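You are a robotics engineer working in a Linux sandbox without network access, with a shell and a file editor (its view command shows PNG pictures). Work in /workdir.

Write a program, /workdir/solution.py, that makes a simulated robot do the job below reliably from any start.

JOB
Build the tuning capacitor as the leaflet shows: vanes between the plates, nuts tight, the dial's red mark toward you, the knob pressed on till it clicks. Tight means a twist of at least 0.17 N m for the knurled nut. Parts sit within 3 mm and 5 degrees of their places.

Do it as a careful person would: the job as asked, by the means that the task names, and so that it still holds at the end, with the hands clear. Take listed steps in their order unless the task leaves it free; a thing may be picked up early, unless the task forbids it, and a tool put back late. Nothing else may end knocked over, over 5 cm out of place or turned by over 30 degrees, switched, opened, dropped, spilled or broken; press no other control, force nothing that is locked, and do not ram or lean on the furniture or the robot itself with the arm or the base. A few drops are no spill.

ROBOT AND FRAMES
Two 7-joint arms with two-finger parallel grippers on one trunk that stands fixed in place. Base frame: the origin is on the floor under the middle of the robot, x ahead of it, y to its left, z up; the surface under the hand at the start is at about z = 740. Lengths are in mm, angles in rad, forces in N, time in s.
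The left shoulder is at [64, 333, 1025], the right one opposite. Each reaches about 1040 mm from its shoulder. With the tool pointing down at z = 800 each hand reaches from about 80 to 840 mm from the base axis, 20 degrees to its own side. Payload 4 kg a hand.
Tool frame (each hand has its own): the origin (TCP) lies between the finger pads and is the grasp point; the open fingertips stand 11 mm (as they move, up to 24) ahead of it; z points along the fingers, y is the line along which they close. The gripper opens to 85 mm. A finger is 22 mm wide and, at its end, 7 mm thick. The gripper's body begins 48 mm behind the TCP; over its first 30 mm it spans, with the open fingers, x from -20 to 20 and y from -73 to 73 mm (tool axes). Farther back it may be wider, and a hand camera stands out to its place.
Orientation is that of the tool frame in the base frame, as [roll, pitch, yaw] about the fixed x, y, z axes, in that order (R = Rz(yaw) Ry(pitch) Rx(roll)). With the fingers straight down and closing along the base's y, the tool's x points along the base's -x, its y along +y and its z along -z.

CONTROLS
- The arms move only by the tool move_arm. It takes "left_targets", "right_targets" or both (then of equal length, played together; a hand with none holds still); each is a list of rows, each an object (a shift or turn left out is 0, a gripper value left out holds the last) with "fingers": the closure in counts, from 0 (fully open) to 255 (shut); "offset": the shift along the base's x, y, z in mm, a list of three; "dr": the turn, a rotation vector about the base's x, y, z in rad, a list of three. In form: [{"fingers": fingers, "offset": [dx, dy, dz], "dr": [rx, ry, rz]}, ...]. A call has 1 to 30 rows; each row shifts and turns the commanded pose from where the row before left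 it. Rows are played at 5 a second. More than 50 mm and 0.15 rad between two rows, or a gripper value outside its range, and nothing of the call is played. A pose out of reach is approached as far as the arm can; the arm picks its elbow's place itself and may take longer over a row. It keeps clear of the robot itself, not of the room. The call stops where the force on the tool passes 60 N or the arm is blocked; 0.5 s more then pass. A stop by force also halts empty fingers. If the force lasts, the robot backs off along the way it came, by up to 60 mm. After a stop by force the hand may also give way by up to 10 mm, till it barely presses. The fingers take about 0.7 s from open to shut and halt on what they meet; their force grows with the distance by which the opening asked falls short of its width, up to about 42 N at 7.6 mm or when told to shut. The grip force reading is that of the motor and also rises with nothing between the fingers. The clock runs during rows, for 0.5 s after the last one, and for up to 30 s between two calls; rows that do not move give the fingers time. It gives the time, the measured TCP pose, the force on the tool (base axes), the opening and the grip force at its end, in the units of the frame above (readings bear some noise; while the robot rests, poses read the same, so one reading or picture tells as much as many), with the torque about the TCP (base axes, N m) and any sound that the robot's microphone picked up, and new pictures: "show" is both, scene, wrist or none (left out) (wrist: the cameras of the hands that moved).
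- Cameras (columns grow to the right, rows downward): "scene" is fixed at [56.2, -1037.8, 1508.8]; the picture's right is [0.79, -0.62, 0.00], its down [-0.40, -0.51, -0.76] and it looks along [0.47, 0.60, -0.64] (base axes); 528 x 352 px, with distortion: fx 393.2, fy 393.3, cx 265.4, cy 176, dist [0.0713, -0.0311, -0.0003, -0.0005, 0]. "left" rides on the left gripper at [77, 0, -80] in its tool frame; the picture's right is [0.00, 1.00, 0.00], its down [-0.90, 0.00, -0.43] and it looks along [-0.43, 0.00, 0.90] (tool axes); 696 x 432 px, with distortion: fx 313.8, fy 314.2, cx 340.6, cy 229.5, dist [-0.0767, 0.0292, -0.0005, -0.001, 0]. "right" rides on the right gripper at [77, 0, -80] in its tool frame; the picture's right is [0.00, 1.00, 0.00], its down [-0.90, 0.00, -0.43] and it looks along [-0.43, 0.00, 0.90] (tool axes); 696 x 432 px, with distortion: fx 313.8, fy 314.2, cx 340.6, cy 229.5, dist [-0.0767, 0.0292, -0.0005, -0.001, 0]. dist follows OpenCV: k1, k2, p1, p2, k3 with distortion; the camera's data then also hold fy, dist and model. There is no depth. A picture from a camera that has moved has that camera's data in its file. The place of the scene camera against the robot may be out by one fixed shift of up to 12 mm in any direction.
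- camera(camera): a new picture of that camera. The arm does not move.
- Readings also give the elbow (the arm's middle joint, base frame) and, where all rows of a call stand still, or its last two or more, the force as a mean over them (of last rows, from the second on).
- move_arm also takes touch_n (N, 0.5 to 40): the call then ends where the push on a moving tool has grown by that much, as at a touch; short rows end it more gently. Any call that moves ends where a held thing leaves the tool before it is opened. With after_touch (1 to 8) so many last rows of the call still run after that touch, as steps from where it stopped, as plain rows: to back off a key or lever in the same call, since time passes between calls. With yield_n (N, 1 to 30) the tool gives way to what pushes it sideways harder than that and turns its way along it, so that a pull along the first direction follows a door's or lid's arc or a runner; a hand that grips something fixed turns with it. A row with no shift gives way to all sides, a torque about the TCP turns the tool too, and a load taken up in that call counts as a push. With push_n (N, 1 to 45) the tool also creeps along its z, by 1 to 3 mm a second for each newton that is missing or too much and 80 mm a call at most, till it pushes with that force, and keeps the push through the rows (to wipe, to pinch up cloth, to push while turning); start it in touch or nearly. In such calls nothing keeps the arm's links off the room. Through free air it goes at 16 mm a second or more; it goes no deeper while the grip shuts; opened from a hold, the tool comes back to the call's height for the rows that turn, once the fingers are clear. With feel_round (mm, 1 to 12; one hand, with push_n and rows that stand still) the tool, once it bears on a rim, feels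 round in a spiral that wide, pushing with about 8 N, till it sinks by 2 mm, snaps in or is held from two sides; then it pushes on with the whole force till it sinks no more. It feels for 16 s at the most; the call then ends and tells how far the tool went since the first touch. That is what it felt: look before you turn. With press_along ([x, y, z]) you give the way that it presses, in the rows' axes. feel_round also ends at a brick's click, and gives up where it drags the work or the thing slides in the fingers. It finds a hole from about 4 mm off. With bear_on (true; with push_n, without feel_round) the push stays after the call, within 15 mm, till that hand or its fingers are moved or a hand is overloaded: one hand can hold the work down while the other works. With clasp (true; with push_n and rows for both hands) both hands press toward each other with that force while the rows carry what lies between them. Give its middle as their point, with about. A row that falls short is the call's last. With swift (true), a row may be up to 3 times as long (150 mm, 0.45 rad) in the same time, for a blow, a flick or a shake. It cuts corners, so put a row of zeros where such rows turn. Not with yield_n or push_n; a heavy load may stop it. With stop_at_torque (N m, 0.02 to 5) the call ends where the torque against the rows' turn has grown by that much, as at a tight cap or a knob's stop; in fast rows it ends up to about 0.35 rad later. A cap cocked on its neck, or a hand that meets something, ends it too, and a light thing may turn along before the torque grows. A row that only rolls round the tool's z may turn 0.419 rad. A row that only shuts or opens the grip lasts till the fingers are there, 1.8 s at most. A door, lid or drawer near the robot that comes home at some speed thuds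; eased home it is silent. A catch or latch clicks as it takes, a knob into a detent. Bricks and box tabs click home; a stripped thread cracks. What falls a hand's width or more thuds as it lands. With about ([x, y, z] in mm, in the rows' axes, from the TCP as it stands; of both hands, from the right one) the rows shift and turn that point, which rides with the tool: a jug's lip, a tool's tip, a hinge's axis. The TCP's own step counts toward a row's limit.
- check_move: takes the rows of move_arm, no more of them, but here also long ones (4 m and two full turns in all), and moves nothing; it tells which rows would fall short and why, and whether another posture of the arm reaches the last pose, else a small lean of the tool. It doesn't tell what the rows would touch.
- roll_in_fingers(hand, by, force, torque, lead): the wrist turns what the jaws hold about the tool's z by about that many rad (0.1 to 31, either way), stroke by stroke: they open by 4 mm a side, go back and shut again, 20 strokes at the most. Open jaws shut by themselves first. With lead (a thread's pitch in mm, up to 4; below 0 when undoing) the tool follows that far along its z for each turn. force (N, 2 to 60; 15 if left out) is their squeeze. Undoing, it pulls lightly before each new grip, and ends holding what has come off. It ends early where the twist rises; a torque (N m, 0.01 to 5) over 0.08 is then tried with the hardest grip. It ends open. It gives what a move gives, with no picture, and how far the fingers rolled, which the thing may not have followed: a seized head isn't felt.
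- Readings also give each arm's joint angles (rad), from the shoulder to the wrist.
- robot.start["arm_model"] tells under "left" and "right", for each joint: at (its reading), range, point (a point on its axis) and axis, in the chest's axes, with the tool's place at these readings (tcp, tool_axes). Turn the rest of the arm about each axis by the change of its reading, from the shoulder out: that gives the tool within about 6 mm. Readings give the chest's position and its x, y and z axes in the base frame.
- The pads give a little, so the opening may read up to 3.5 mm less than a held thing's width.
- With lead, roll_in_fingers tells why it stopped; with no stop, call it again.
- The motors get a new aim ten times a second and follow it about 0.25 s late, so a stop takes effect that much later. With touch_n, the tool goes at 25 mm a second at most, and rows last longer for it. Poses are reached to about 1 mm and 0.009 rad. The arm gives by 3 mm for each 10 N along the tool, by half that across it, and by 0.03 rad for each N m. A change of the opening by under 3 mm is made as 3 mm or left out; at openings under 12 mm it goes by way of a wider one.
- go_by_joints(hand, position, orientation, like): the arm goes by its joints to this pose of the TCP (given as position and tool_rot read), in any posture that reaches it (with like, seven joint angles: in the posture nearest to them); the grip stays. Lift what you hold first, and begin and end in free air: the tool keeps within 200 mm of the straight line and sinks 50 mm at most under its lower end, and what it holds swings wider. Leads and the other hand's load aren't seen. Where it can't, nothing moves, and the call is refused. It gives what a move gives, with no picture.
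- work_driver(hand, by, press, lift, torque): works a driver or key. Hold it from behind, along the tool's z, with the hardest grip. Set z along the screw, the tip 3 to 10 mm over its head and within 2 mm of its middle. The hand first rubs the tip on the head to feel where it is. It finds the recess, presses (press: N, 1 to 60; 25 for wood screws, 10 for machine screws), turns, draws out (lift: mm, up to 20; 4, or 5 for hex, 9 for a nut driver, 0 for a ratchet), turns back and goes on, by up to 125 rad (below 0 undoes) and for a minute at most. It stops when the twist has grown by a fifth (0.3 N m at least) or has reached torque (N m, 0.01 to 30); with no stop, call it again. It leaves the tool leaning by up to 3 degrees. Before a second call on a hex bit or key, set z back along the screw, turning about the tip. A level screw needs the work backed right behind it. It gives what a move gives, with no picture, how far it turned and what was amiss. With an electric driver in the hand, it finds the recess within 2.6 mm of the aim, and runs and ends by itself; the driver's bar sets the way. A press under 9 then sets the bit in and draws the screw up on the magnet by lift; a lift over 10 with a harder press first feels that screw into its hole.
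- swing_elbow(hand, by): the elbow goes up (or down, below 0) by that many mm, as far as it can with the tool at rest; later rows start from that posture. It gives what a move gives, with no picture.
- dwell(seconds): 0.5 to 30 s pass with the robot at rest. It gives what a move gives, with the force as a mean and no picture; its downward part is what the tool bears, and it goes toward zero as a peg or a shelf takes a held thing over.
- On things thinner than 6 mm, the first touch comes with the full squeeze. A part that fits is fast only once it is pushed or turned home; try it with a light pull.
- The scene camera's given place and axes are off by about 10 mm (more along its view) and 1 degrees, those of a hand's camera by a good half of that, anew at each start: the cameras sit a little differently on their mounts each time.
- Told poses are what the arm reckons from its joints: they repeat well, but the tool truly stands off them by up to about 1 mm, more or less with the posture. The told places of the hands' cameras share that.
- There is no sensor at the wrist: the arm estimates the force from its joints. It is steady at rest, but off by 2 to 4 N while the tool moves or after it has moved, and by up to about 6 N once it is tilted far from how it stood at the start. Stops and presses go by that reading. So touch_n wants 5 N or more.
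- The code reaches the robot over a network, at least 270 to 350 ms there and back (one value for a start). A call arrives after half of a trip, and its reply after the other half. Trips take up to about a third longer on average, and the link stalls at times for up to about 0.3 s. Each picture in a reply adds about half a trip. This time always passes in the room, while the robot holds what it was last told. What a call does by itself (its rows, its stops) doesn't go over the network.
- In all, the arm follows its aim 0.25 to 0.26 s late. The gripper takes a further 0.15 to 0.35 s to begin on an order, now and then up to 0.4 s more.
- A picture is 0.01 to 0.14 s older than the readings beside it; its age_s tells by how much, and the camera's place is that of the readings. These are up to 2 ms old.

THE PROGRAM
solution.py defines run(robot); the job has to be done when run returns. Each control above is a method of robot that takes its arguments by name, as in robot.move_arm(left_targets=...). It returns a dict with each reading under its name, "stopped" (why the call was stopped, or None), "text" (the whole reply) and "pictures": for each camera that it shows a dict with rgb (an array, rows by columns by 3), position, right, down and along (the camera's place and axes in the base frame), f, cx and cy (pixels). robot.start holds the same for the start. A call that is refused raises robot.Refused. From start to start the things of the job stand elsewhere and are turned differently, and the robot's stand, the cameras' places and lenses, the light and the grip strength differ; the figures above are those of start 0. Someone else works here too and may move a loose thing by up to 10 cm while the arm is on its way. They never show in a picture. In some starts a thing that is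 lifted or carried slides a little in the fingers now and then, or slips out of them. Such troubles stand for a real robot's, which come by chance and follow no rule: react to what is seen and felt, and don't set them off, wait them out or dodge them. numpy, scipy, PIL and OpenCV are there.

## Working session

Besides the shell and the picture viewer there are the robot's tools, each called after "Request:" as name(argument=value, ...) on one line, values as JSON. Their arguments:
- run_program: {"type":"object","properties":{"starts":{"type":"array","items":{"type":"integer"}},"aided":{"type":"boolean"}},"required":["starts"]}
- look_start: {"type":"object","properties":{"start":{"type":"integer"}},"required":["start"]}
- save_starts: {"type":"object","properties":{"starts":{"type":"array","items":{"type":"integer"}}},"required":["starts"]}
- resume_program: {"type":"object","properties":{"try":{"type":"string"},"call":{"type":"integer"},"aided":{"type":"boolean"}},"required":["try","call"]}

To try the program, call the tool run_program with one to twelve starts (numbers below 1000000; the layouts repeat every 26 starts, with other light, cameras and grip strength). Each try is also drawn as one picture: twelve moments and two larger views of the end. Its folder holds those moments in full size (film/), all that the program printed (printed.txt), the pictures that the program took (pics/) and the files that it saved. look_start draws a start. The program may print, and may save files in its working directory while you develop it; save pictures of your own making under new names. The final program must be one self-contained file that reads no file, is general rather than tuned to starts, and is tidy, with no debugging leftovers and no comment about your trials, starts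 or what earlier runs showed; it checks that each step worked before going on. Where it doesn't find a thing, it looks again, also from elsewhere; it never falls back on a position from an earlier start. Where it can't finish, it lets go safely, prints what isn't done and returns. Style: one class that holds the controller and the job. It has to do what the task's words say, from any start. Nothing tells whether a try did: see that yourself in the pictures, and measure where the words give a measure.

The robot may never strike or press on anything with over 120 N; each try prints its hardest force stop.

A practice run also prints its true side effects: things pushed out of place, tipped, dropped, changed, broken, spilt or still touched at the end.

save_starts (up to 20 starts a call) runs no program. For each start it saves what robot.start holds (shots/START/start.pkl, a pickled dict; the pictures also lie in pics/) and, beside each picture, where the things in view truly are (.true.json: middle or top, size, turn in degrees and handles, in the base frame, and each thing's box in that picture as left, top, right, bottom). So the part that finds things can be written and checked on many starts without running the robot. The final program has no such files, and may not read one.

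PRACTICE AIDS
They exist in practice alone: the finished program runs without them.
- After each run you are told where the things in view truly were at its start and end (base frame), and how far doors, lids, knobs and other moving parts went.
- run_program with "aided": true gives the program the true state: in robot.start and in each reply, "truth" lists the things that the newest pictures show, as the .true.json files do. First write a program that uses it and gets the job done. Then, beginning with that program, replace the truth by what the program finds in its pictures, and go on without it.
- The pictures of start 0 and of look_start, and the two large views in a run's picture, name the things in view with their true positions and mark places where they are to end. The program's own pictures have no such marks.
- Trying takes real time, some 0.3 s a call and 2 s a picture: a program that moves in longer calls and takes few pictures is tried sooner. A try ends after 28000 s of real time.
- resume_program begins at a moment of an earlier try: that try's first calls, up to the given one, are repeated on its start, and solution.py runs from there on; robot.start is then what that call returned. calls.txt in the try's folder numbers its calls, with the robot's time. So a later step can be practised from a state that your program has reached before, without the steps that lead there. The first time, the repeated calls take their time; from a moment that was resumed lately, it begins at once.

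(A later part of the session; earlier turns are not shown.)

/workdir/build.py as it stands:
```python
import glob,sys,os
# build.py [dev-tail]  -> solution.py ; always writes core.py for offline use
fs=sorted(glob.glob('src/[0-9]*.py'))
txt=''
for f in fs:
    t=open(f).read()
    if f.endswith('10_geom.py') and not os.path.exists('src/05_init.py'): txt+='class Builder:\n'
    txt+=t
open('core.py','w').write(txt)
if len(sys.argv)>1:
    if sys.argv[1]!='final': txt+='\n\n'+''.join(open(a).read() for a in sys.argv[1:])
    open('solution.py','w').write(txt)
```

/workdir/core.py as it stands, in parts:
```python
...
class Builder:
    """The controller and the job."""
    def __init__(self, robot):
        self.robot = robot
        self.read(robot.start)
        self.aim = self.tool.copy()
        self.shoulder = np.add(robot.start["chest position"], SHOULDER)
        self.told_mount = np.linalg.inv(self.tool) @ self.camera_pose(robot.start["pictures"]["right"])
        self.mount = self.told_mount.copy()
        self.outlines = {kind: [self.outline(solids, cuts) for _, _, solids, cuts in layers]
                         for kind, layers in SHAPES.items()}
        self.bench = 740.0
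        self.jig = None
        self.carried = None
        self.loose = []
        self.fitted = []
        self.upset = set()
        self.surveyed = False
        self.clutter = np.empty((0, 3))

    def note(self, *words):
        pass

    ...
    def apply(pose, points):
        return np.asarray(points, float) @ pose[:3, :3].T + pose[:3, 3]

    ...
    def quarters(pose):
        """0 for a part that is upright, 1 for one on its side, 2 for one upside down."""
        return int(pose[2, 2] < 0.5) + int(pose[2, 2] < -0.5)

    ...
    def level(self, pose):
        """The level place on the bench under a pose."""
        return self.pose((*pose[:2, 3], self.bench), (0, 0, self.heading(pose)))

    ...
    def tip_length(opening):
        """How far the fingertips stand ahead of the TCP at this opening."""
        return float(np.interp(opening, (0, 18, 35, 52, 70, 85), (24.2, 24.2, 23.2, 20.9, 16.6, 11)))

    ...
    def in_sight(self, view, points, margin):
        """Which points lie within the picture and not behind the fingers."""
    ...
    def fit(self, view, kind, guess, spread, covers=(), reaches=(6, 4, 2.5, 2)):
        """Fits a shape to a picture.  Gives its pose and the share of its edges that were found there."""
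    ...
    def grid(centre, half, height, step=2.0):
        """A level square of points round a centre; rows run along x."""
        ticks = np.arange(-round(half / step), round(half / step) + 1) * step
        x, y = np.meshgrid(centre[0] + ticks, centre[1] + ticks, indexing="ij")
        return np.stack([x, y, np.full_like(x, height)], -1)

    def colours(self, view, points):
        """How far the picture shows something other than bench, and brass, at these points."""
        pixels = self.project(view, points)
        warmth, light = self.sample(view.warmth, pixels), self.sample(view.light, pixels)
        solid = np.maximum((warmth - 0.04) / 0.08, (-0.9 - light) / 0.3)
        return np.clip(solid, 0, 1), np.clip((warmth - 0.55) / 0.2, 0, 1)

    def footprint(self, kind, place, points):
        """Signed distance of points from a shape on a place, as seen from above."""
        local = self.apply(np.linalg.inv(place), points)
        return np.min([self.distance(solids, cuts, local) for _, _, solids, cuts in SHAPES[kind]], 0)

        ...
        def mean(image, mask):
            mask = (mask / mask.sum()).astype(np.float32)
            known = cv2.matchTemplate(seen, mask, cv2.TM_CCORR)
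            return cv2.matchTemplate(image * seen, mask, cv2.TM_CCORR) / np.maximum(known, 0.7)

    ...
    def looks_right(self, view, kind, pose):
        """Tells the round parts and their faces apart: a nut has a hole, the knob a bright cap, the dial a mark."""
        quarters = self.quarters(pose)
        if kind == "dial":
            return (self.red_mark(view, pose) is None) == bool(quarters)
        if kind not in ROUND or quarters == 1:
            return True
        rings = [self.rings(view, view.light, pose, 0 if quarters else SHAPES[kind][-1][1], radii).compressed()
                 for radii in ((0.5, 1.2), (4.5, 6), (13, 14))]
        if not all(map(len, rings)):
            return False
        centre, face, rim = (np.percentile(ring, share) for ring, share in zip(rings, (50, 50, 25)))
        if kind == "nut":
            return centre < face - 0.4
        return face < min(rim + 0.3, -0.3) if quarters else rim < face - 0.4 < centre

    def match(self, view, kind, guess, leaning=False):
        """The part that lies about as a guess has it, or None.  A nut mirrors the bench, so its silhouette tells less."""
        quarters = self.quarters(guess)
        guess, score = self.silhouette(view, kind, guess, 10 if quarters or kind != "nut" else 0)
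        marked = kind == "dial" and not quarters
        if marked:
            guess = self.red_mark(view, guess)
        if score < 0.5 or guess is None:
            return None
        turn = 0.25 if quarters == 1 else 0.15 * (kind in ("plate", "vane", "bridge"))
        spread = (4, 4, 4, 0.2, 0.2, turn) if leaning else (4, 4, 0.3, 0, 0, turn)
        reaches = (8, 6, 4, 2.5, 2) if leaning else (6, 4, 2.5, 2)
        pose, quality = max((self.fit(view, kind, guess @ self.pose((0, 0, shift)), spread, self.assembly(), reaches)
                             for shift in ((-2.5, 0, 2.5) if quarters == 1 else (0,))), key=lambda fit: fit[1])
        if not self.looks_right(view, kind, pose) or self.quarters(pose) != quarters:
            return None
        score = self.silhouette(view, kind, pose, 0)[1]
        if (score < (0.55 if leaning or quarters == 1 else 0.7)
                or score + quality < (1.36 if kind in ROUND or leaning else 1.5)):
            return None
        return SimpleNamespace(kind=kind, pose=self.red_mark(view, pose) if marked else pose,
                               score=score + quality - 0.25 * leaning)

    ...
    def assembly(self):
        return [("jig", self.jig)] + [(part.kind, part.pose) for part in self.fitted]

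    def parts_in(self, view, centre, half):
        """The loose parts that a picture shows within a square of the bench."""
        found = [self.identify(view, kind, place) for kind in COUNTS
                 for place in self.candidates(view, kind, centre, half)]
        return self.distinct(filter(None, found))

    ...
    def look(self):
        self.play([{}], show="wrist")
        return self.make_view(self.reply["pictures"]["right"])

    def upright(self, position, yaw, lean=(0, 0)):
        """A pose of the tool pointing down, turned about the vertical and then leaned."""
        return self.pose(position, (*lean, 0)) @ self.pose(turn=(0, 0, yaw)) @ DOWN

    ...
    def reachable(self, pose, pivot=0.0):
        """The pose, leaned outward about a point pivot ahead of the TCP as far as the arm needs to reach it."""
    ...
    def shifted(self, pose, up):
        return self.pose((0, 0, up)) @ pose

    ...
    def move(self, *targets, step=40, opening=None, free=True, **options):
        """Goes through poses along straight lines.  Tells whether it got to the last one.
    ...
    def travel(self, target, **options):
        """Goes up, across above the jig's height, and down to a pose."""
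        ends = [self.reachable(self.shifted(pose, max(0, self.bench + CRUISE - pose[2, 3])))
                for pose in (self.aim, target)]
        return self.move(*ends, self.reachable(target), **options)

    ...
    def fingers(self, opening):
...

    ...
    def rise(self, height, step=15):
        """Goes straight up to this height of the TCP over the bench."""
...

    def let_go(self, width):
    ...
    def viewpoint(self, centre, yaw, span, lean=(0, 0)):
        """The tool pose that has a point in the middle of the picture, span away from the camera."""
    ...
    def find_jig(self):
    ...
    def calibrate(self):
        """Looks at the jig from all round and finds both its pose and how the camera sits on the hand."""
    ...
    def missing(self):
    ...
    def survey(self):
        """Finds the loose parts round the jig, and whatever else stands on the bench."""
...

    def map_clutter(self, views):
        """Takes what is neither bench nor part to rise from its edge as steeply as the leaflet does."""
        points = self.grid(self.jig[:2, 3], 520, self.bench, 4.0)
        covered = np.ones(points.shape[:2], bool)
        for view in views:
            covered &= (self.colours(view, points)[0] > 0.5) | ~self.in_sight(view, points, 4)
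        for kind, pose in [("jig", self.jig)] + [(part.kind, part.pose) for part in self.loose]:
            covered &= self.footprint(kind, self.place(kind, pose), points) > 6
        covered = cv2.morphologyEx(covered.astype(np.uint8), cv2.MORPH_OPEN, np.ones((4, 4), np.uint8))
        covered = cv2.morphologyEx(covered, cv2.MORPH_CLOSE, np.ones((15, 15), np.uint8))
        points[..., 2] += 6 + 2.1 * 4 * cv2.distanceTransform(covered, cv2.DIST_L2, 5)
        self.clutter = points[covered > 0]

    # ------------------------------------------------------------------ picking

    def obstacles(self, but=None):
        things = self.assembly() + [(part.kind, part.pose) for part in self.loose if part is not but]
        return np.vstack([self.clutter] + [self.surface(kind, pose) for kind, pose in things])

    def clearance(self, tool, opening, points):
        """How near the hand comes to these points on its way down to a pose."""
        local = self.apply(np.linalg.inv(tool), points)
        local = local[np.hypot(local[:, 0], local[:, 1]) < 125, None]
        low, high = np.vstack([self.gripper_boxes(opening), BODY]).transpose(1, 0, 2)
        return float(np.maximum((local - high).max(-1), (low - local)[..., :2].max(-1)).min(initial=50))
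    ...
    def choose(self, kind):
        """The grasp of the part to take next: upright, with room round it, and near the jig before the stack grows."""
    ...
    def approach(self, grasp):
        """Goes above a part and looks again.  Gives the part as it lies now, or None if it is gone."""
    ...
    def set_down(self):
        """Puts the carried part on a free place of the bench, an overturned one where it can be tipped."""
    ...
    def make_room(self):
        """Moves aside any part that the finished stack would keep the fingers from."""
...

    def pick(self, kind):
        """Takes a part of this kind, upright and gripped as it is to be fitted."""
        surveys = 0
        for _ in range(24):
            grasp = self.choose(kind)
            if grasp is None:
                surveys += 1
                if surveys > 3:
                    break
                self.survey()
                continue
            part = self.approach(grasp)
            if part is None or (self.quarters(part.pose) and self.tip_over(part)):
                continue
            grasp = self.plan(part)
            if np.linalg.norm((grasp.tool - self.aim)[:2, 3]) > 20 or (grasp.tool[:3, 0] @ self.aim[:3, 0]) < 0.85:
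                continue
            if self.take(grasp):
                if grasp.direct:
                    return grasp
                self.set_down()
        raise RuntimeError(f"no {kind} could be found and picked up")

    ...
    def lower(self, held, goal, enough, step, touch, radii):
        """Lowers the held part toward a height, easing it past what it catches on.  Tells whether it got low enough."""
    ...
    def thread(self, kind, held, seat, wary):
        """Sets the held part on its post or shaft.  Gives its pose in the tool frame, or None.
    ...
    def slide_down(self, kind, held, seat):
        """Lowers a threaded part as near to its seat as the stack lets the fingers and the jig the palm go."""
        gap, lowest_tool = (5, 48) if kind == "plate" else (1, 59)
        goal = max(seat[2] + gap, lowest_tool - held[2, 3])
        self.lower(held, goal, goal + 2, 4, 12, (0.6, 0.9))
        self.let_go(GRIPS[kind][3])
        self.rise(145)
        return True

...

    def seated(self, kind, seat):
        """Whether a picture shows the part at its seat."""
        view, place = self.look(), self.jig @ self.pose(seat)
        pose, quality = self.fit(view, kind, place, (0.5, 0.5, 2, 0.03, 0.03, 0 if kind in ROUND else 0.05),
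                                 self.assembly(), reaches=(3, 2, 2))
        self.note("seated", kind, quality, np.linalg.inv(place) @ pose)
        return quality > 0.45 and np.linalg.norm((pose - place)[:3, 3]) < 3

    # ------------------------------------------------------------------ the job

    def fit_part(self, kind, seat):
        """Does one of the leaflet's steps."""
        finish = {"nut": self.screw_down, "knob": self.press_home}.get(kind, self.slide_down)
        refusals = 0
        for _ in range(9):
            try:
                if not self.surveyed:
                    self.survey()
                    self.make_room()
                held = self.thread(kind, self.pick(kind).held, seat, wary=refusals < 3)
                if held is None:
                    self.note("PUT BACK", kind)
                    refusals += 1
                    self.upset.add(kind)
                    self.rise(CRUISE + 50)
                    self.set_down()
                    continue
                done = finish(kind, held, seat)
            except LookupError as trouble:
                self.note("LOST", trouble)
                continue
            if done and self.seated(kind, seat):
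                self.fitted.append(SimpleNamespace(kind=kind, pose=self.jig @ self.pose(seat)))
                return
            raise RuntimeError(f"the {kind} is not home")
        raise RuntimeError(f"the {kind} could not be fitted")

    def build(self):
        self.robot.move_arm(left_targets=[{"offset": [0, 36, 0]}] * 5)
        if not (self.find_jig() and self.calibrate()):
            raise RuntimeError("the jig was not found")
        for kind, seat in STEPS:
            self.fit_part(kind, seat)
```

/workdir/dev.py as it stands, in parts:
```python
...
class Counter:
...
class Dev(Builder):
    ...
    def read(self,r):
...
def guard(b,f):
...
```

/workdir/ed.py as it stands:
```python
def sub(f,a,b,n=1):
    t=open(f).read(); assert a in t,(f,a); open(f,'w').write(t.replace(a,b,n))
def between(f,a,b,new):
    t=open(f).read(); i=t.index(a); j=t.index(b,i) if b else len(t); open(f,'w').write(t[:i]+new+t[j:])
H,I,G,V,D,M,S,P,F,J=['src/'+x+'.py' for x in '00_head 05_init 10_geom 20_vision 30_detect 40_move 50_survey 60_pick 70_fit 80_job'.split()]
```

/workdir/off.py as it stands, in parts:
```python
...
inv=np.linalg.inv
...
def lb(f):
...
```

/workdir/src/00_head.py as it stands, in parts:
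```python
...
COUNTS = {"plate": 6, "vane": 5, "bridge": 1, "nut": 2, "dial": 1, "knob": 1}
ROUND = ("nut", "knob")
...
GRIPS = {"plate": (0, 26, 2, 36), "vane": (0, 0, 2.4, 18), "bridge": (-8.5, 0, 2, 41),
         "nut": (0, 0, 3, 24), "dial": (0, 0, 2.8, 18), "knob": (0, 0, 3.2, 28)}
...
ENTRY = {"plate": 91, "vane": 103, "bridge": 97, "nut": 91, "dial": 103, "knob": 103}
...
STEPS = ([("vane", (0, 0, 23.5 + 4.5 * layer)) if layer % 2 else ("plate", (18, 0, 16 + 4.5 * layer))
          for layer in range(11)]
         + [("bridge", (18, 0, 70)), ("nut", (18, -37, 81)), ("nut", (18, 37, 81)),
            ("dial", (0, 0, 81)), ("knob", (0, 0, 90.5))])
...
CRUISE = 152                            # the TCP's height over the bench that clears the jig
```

View /workdir/tmp/a.png

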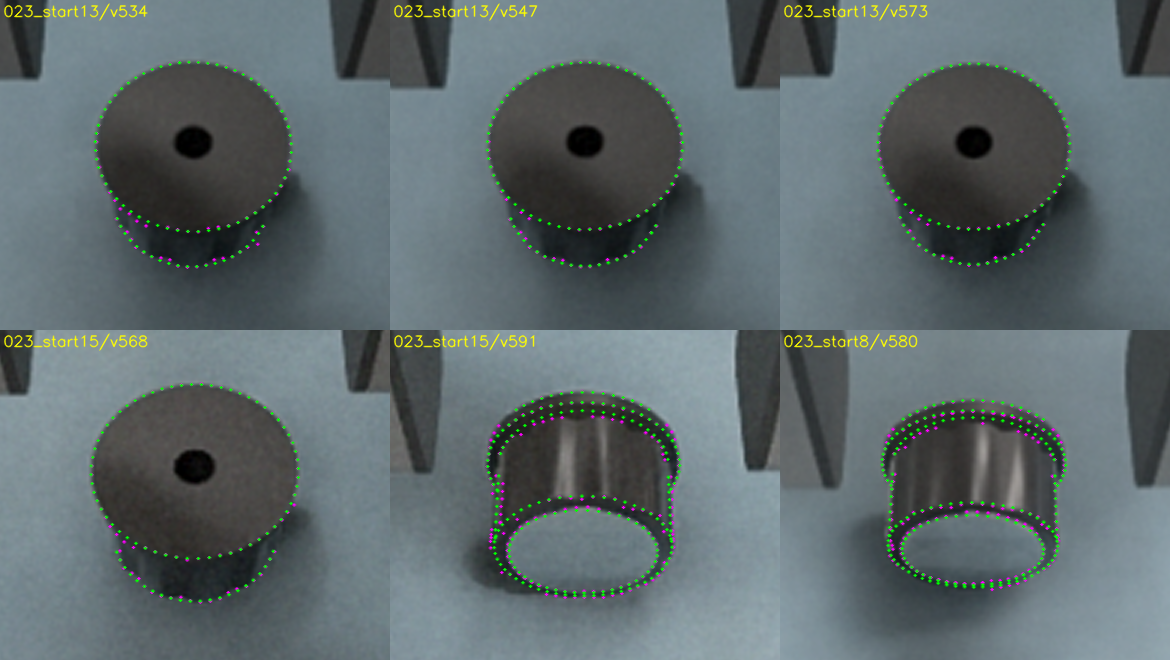

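```bash
cd /workdir && cp -r src src_v2 && cat > tmp/e2.py <<'E'
from ed import *
between(D,'        if kind == "nut":\n            return centre','    def match','''        if kind == "nut" or quarters:
            return centre < face - 0.4
        return rim < face - 0.4 < centre

''')
sub(D,'''"""Tells the round parts and their faces apart: a nut has a hole, the knob a bright cap, the dial a mark."""''',
 '''"""Tells the round parts and their faces apart by the bore, the knob's bright cap and the dial's mark."""''')
sub(D,'''        if (score < (0.55 if leaning or quarters == 1 else 0.7)
                or score + quality < (1.36 if kind in ROUND or leaning else 1.5)):
            return None
''','''        least, total = (0.55, 1.28) if quarters == 1 else (0.55, 1.36) if leaning else (0.7, 1.36 if kind in ROUND else 1.5)
        if score < least or score + quality < total:
            return None
''')
sub(I,'''        self.clutter = np.empty((0, 3))
''','''        self.clutter = np.empty((0, 3))
        self.bare = None
        self.heap = None
''')
between(S,'    def map_clutter',None,'''    def map_clutter(self, views):
        """Takes what is neither bench nor part to rise from its edge as steeply as the leaflet does.

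        The largest patch of it that was bare bench while all parts were accounted for is noted as a heap.
        """
        points = self.grid(self.jig[:2, 3], 520, self.bench, 4.0)
        covered = np.ones(points.shape[:2], bool)
        for view in views:
            covered &= (self.colours(view, points)[0] > 0.5) | ~self.in_sight(view, points, 4)
        for kind, pose in [("jig", self.jig)] + [(part.kind, part.pose) for part in self.loose]:
            covered &= self.footprint(kind, self.place(kind, pose), points) > 6
        solid = cv2.morphologyEx(covered.astype(np.uint8), cv2.MORPH_OPEN, np.ones((4, 4), np.uint8))
        solid = cv2.morphologyEx(solid, cv2.MORPH_CLOSE, np.ones((15, 15), np.uint8))
        self.heap = None
        if self.bare is None and not self.missing():
            self.bare = cv2.distanceTransform(1 - solid, cv2.DIST_L2, 5) > 4
        elif self.bare is not None:
            count, labels, stats, _ = cv2.connectedComponentsWithStats((covered & self.bare).astype(np.uint8))
            if count > 1 and stats[1:, cv2.CC_STAT_AREA].max() > 12:
                self.heap = points[labels == 1 + stats[1:, cv2.CC_STAT_AREA].argmax()].mean(0)
        points[..., 2] += 6 + 2.1 * 4 * cv2.distanceTransform(solid, cv2.DIST_L2, 5)
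        self.clutter = points[solid > 0]
        self.note("heap", self.heap)
''')
between(P,'    def pick(self','            part = self.approach(grasp)','''    def pull_out(self, kind):
        """Grips what lies in the heap and lays it on a free place, where it can be made out."""
        points, azimuth = self.obstacles(), self.azimuth(self.pose(self.heap))
        tools = [self.reachable(self.upright(self.heap + (0, 0, 3 + self.tip_length(0)), azimuth + turn))
                 for turn in np.radians(range(45, 316, 15))]
        tool = max(tools, key=lambda tool: self.clearance(tool, 85, points))
        if self.travel(self.shifted(tool, 60), opening=85):
            self.move(tool, step=4, touch_n=8)
            self.fingers(0)
        self.note("pull out", self.heap, self.clearance(tool, 85, points), np.linalg.inv(tool) @ self.tool, self.opening)
        if 2 < self.opening < 80:
            part = SimpleNamespace(kind=kind, pose=self.level(self.tool), score=0)
            self.carried = SimpleNamespace(part=part, pose=part.pose, width=self.opening,
                                           held=np.linalg.inv(self.tool) @ part.pose)
            self.set_down()
        self.rise(CRUISE)

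    def pick(self, kind):
        """Takes a part of this kind, upright and gripped as it is to be fitted."""
        surveys = 0
        for _ in range(30):
            grasp = self.choose(kind)
            if grasp is None:
                surveys += 1
                if surveys > 5:
                    break
                if surveys > 1 and self.heap is not None:
                    self.pull_out(kind)
                self.survey()
                continue
''')
between(F,'    def seated',None,'''    def on_jig(self, kind, seat):
        """The pose of a part that sits on its post or shaft, at its seat or above it, or None."""
        spread = (0.5, 0.5, 2, 0.03, 0.03, 0 if kind in ROUND else 0.05)
        for yaw in (None, 90, 270):
            if yaw is not None:
                self.travel(self.viewpoint(self.apply(self.jig, seat), yaw, 230), opening=85)
            view = self.look()
            for height in np.arange(seat[2], ENTRY[kind] + 1, 4.5):
                place = self.jig @ self.pose((*seat[:2], height))
                pose, quality = self.fit(view, kind, place, spread, self.assembly(), reaches=(3, 2, 2))
                self.note("seated", kind, quality, np.linalg.inv(place) @ pose, height - seat[2], yaw)
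                if quality > 0.45 and np.linalg.norm((pose - place)[:3, 3]) < 3:
                    return pose
        return None

    def regrip(self, kind, pose, held):
        """Shuts the fingers again on a part that sits on the jig."""
        tool = self.level(pose) @ self.pose((0, 0, pose[2, 3] - self.bench)) @ np.linalg.inv(held)
        tool = self.shifted(tool, max(0, self.bench + 59 - tool[2, 3]))
        self.travel(self.shifted(tool, max(0, self.bench + 135 - tool[2, 3])), opening=GRIPS[kind][3] + 7)
        self.move(tool, step=4, touch_n=8)
        self.fingers(0)
''')
open(J,'w').write('''
    # ------------------------------------------------------------------ the job

    def bring(self, kind, seat):
        """Fetches a part and sets it on its post or shaft.  Gives its pose in the tool frame.

        One that will not go on is put back and taken afresh, and one that is lost is looked for.
        """
        for attempt in range(8):
            grasp = None
            try:
                if not self.surveyed:
                    self.survey()
                    self.make_room()
                grasp = self.pick(kind)
                held = self.thread(kind, grasp.held, seat, wary=attempt < 4)
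                if held is not None:
                    return held
                self.note("PUT BACK", kind)
                self.upset.add(kind)
                self.rise(CRUISE + 50)
                self.set_down()
            except LookupError as trouble:
                self.note("LOST", trouble)
                if grasp and np.linalg.norm((self.tool - self.jig)[:2, 3]) < 60:
                    self.let_go(grasp.width)
                    self.rise(CRUISE)
                    pose = self.on_jig(kind, seat)
                    if pose is not None:
                        self.regrip(kind, pose, grasp.held)
                        return grasp.held
        raise RuntimeError(f"the {kind} would not go on")

    def fit_part(self, kind, seat):
        """Does one of the leaflet's steps and checks that the part is home."""
        finish = {"nut": self.screw_down, "knob": self.press_home}.get(kind, self.slide_down)
        held = self.bring(kind, seat)
        for _ in range(4):
            done = finish(kind, held, seat)
            pose = self.on_jig(kind, seat)
            if pose is None:
                self.note("NOT ON JIG", kind)
                self.upset.add(kind)
                self.survey()
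                if kind in self.missing():
                    break
                held = self.bring(kind, seat)
            elif done and pose[2, 3] < self.bench + seat[2] + 3:
                self.fitted.append(SimpleNamespace(kind=kind, pose=self.jig @ self.pose(seat)))
                return
            else:
                self.note("REGRIP", kind, done)
                self.regrip(kind, pose, held)
        raise RuntimeError(f"the {kind} is not home")

    def build(self):
        self.robot.move_arm(left_targets=[{"offset": [0, 36, 0]}] * 5)
        if not (self.find_jig() and self.calibrate()):
            raise RuntimeError("the jig was not found")
        for kind, seat in STEPS:
            self.fit_part(kind, seat)

    def withdraw(self):
        """Lays down whatever the hand still carries and takes the hand clear of the work."""
        self.aim = self.tool.copy()
        try:
            if self.carried:
                self.rise(CRUISE + 50)
                self.set_down()
        except LookupError:
            print("The part fell while it was being laid down.")
        self.let_go(self.opening)
        self.rise(CRUISE + 80)

    def work(self):
        try:
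            self.build()
            print("The capacitor is built.")
        except (RuntimeError, self.robot.Refused) as trouble:
            left = ", ".join(kind for kind, _ in STEPS[len(self.fitted):])
            print(f"Not finished: {trouble}. Still to be fitted: {left}.")
        self.withdraw()


def run(robot):
    Builder(robot).work()
''')
sub(F,'''        self.lower(held, goal, goal + 2, 4, 12, (0.6, 0.9))
''','''        self.carried = None
        self.lower(held, goal, goal + 2, 4, 12, (0.6, 0.9))
''')
E
python3 tmp/e2.py; python3 build.py; cat t13.py t14.py | head -60
```

```text
# overturned detection on the drop runs, all kinds upset
from mkset import *
import time,sys,collections
from multiprocessing import Pool
cv2.setNumThreads(1)
def one(f):
    b,v=lb(f); T=pickle.load(open(os.path.dirname(f)+'/truth.pkl','rb')); b.upset=set(COUNTS); t0=time.time()
    c=b.apply(v.tool@b.mount,(0,0,330)); F=b.parts_in(v,c,280); out=[]; ok=[]
    T=[t for t in T if t['name'] in names]; used=set()
    for p in F:
        S=b.surface(p.kind,np.eye(4)); mid=b.apply(p.pose,(S.min(0)+S.max(0))/2)
        d,i=min([(np.linalg.norm(mid[:2]-t['centre'][:2]),i) for i,t in enumerate(T) if names[t['name']]==p.kind]+[(999,0)])
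        q=b.quarters(p.pose); lean=np.degrees(np.arccos(min(1,b.place(p.kind,p.pose)[2,2])))
        if d>6: out.append(('FALSE',p.kind,q,mid[:2].round().tolist(),round(p.score,2),round(lean)))
        else:
            used.add(i)
            if q*90!=T[i]['tilt'] or lean>3: out.append(('WRONG',p.kind,q,T[i]['tilt'],round(p.score,2),round(lean)))
            elif q: out.append(('ok',p.kind,q,round(p.score,2),round(d,1)))
    cam=(v.tool@b.mount)[:3,3]
    for i,t in enumerate(T):
        cc=np.array(t['centre']); d=cc-cam; ang=np.degrees(np.arccos(-d[2]/np.linalg.norm(d)))
        if i not in used and t['tilt']>3 and ang<45 and b.in_sight(v,cc[None]+np.array([[0,0,0],[15,0,0],[-15,0,0],[0,15,0],[0,-15,0]]),3).all(): out.append(('MISS',names[t['name']],t['tilt'],round(ang)))
    return f,out,time.time()-t0
if __name__=='__main__':
    fs=[f for d in sorted(glob.glob('runs/019*')) for f in sorted(glob.glob(d+'/v*.pkl'))[-10:][:int(sys.argv[1])]]
    for f,out,t in Pool(2).imap(one,fs): print(f[9:-4],'%.0fs'%t,*[' '.join(map(str,o))+';' for o in out])
# close views of upright parts: margin of upright over other hypotheses
from off import *
import re,collections
from multiprocessing import Pool
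cv2.setNumThreads(1)
def one(a):
    f,k,p=a; b,v=lb(f); pl=b.pose(p[:3],np.radians(p[3:])); pl=b.level(pl)
    sc=lambda m: m.score if m else 0
    s0=sc(b.match(v,k,pl)); s2=sc(b.match(v,k,pl@b.rest(k,2)))
    s1=max(sc(b.match(v,k,pl@b.pose(turn=(0,0,y))@b.rest(k,1))) for y in np.radians(range(0,360,24))) if k in ROUND else 0
    return k,f,s0,s1,s2
if __name__=='__main__':
    J=[]
    for d in sorted(glob.glob('runs/020*')+glob.glob('runs/018*')+glob.glob('runs/019*')):
        for l in open(d+'/log.txt'):
            m=re.match(r'\[(\d+) t\d+\] approach (\w+) \[.*?\] \[(.*?)\]',l)
            if m: J.append((d+'/v%03d.pkl'%int(m[1]),m[2],np.array(m[3].split(),float)))
    R=collections.defaultdict(list)
    for k,f,*s in Pool(2).imap(one,J):
        R[k].append(s)
        if s[0]-max(s[1:])<0.12: print(f,k,np.round(s,2))
    for k,s in R.items(): s=np.array(s); print(k,len(s),'s0',np.percentile(s[:,0],[0,50]).round(2),'s1max',s[:,1].max().round(2),'s2max',s[:,2].max().round(2),'min margin',(s[:,0]-s[:,1:].max(1)).min().round(2))
```

```bash
cd /workdir && cat > t22.py <<'E'
# false finds on first-survey views when every kind may have fallen
from off import *
import re,time
from multiprocessing import Pool
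cv2.setNumThreads(1)
def one(a):
    f,L=a; b,v=lb(f); b.upset=set(COUNTS); t0=time.time()
    F=b.parts_in(v,b.apply(v.tool@b.mount,(0,0,330)),280); out=[]
    for p in F:
        d=min([np.linalg.norm((p.pose-q)[:2,3]) for k,q in L if k==p.kind])
        if d>6 or b.quarters(p.pose) or p.pose[2,2]<.995: out.append((p.kind,b.quarters(p.pose),round(p.score,2),p.pose[:2,3].round().tolist(),round(d)))
    return f,len(F),out,time.time()-t0
if __name__=='__main__':
    J=[]
    for d in sorted(glob.glob('runs/023*')):
        n=int(re.search(r'\[(\d+) t\d+\] survey',open(d+'/log.txt').read())[1])
        b,_=lb(d+'/v%03d.pkl'%(n+2)); L=[(p.kind,p.pose) for p in b.loose]
        J+=[(d+'/v%03d.pkl'%k,L) for k in (n-6,n-4,n)]
    for f,n,out,t in Pool(2).imap(one,J): print(f[5:-4],n,'%.0fs'%t,out)
E
timeout 560 python3 t22.py
cat > tail_a.py <<'E'
def run(robot):
    b=Dev(Counter(robot))
    guard(b,b.work)
E
python3 build.py dev.py tail_a.py; python3 -c "import solution"
```

```text
023_start1/v020 6 15s []
023_start1/v022 7 17s []
023_start1/v026 7 11s []
023_start10/v020 6 16s []
023_start10/v022 7 22s []
023_start10/v026 9 10s [('nut', 1, 1.45, [450.0, -479.0], 226)]
023_start12/v020 6 18s []
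023_start12/v022 7 22s []
023_start12/v026 7 8s []
023_start13/v020 6 18s []
023_start13/v022 6 22s []
023_start13/v026 7 13s []
023_start15/v020 6 18s []
023_start15/v022 7 21s []
023_start15/v026 10 15s []
023_start17/v020 6 18s []
023_start17/v022 9 21s []
023_start17/v026 10 14s []
023_start19/v020 6 18s []
023_start19/v022 9 21s []
023_start19/v026 8 11s [('vane', 0, 1.27, [480.0, -553.0], 6)]
023_start8/v020 5 15s []
023_start8/v022 7 26s []
023_start8/v026 9 14s []
```

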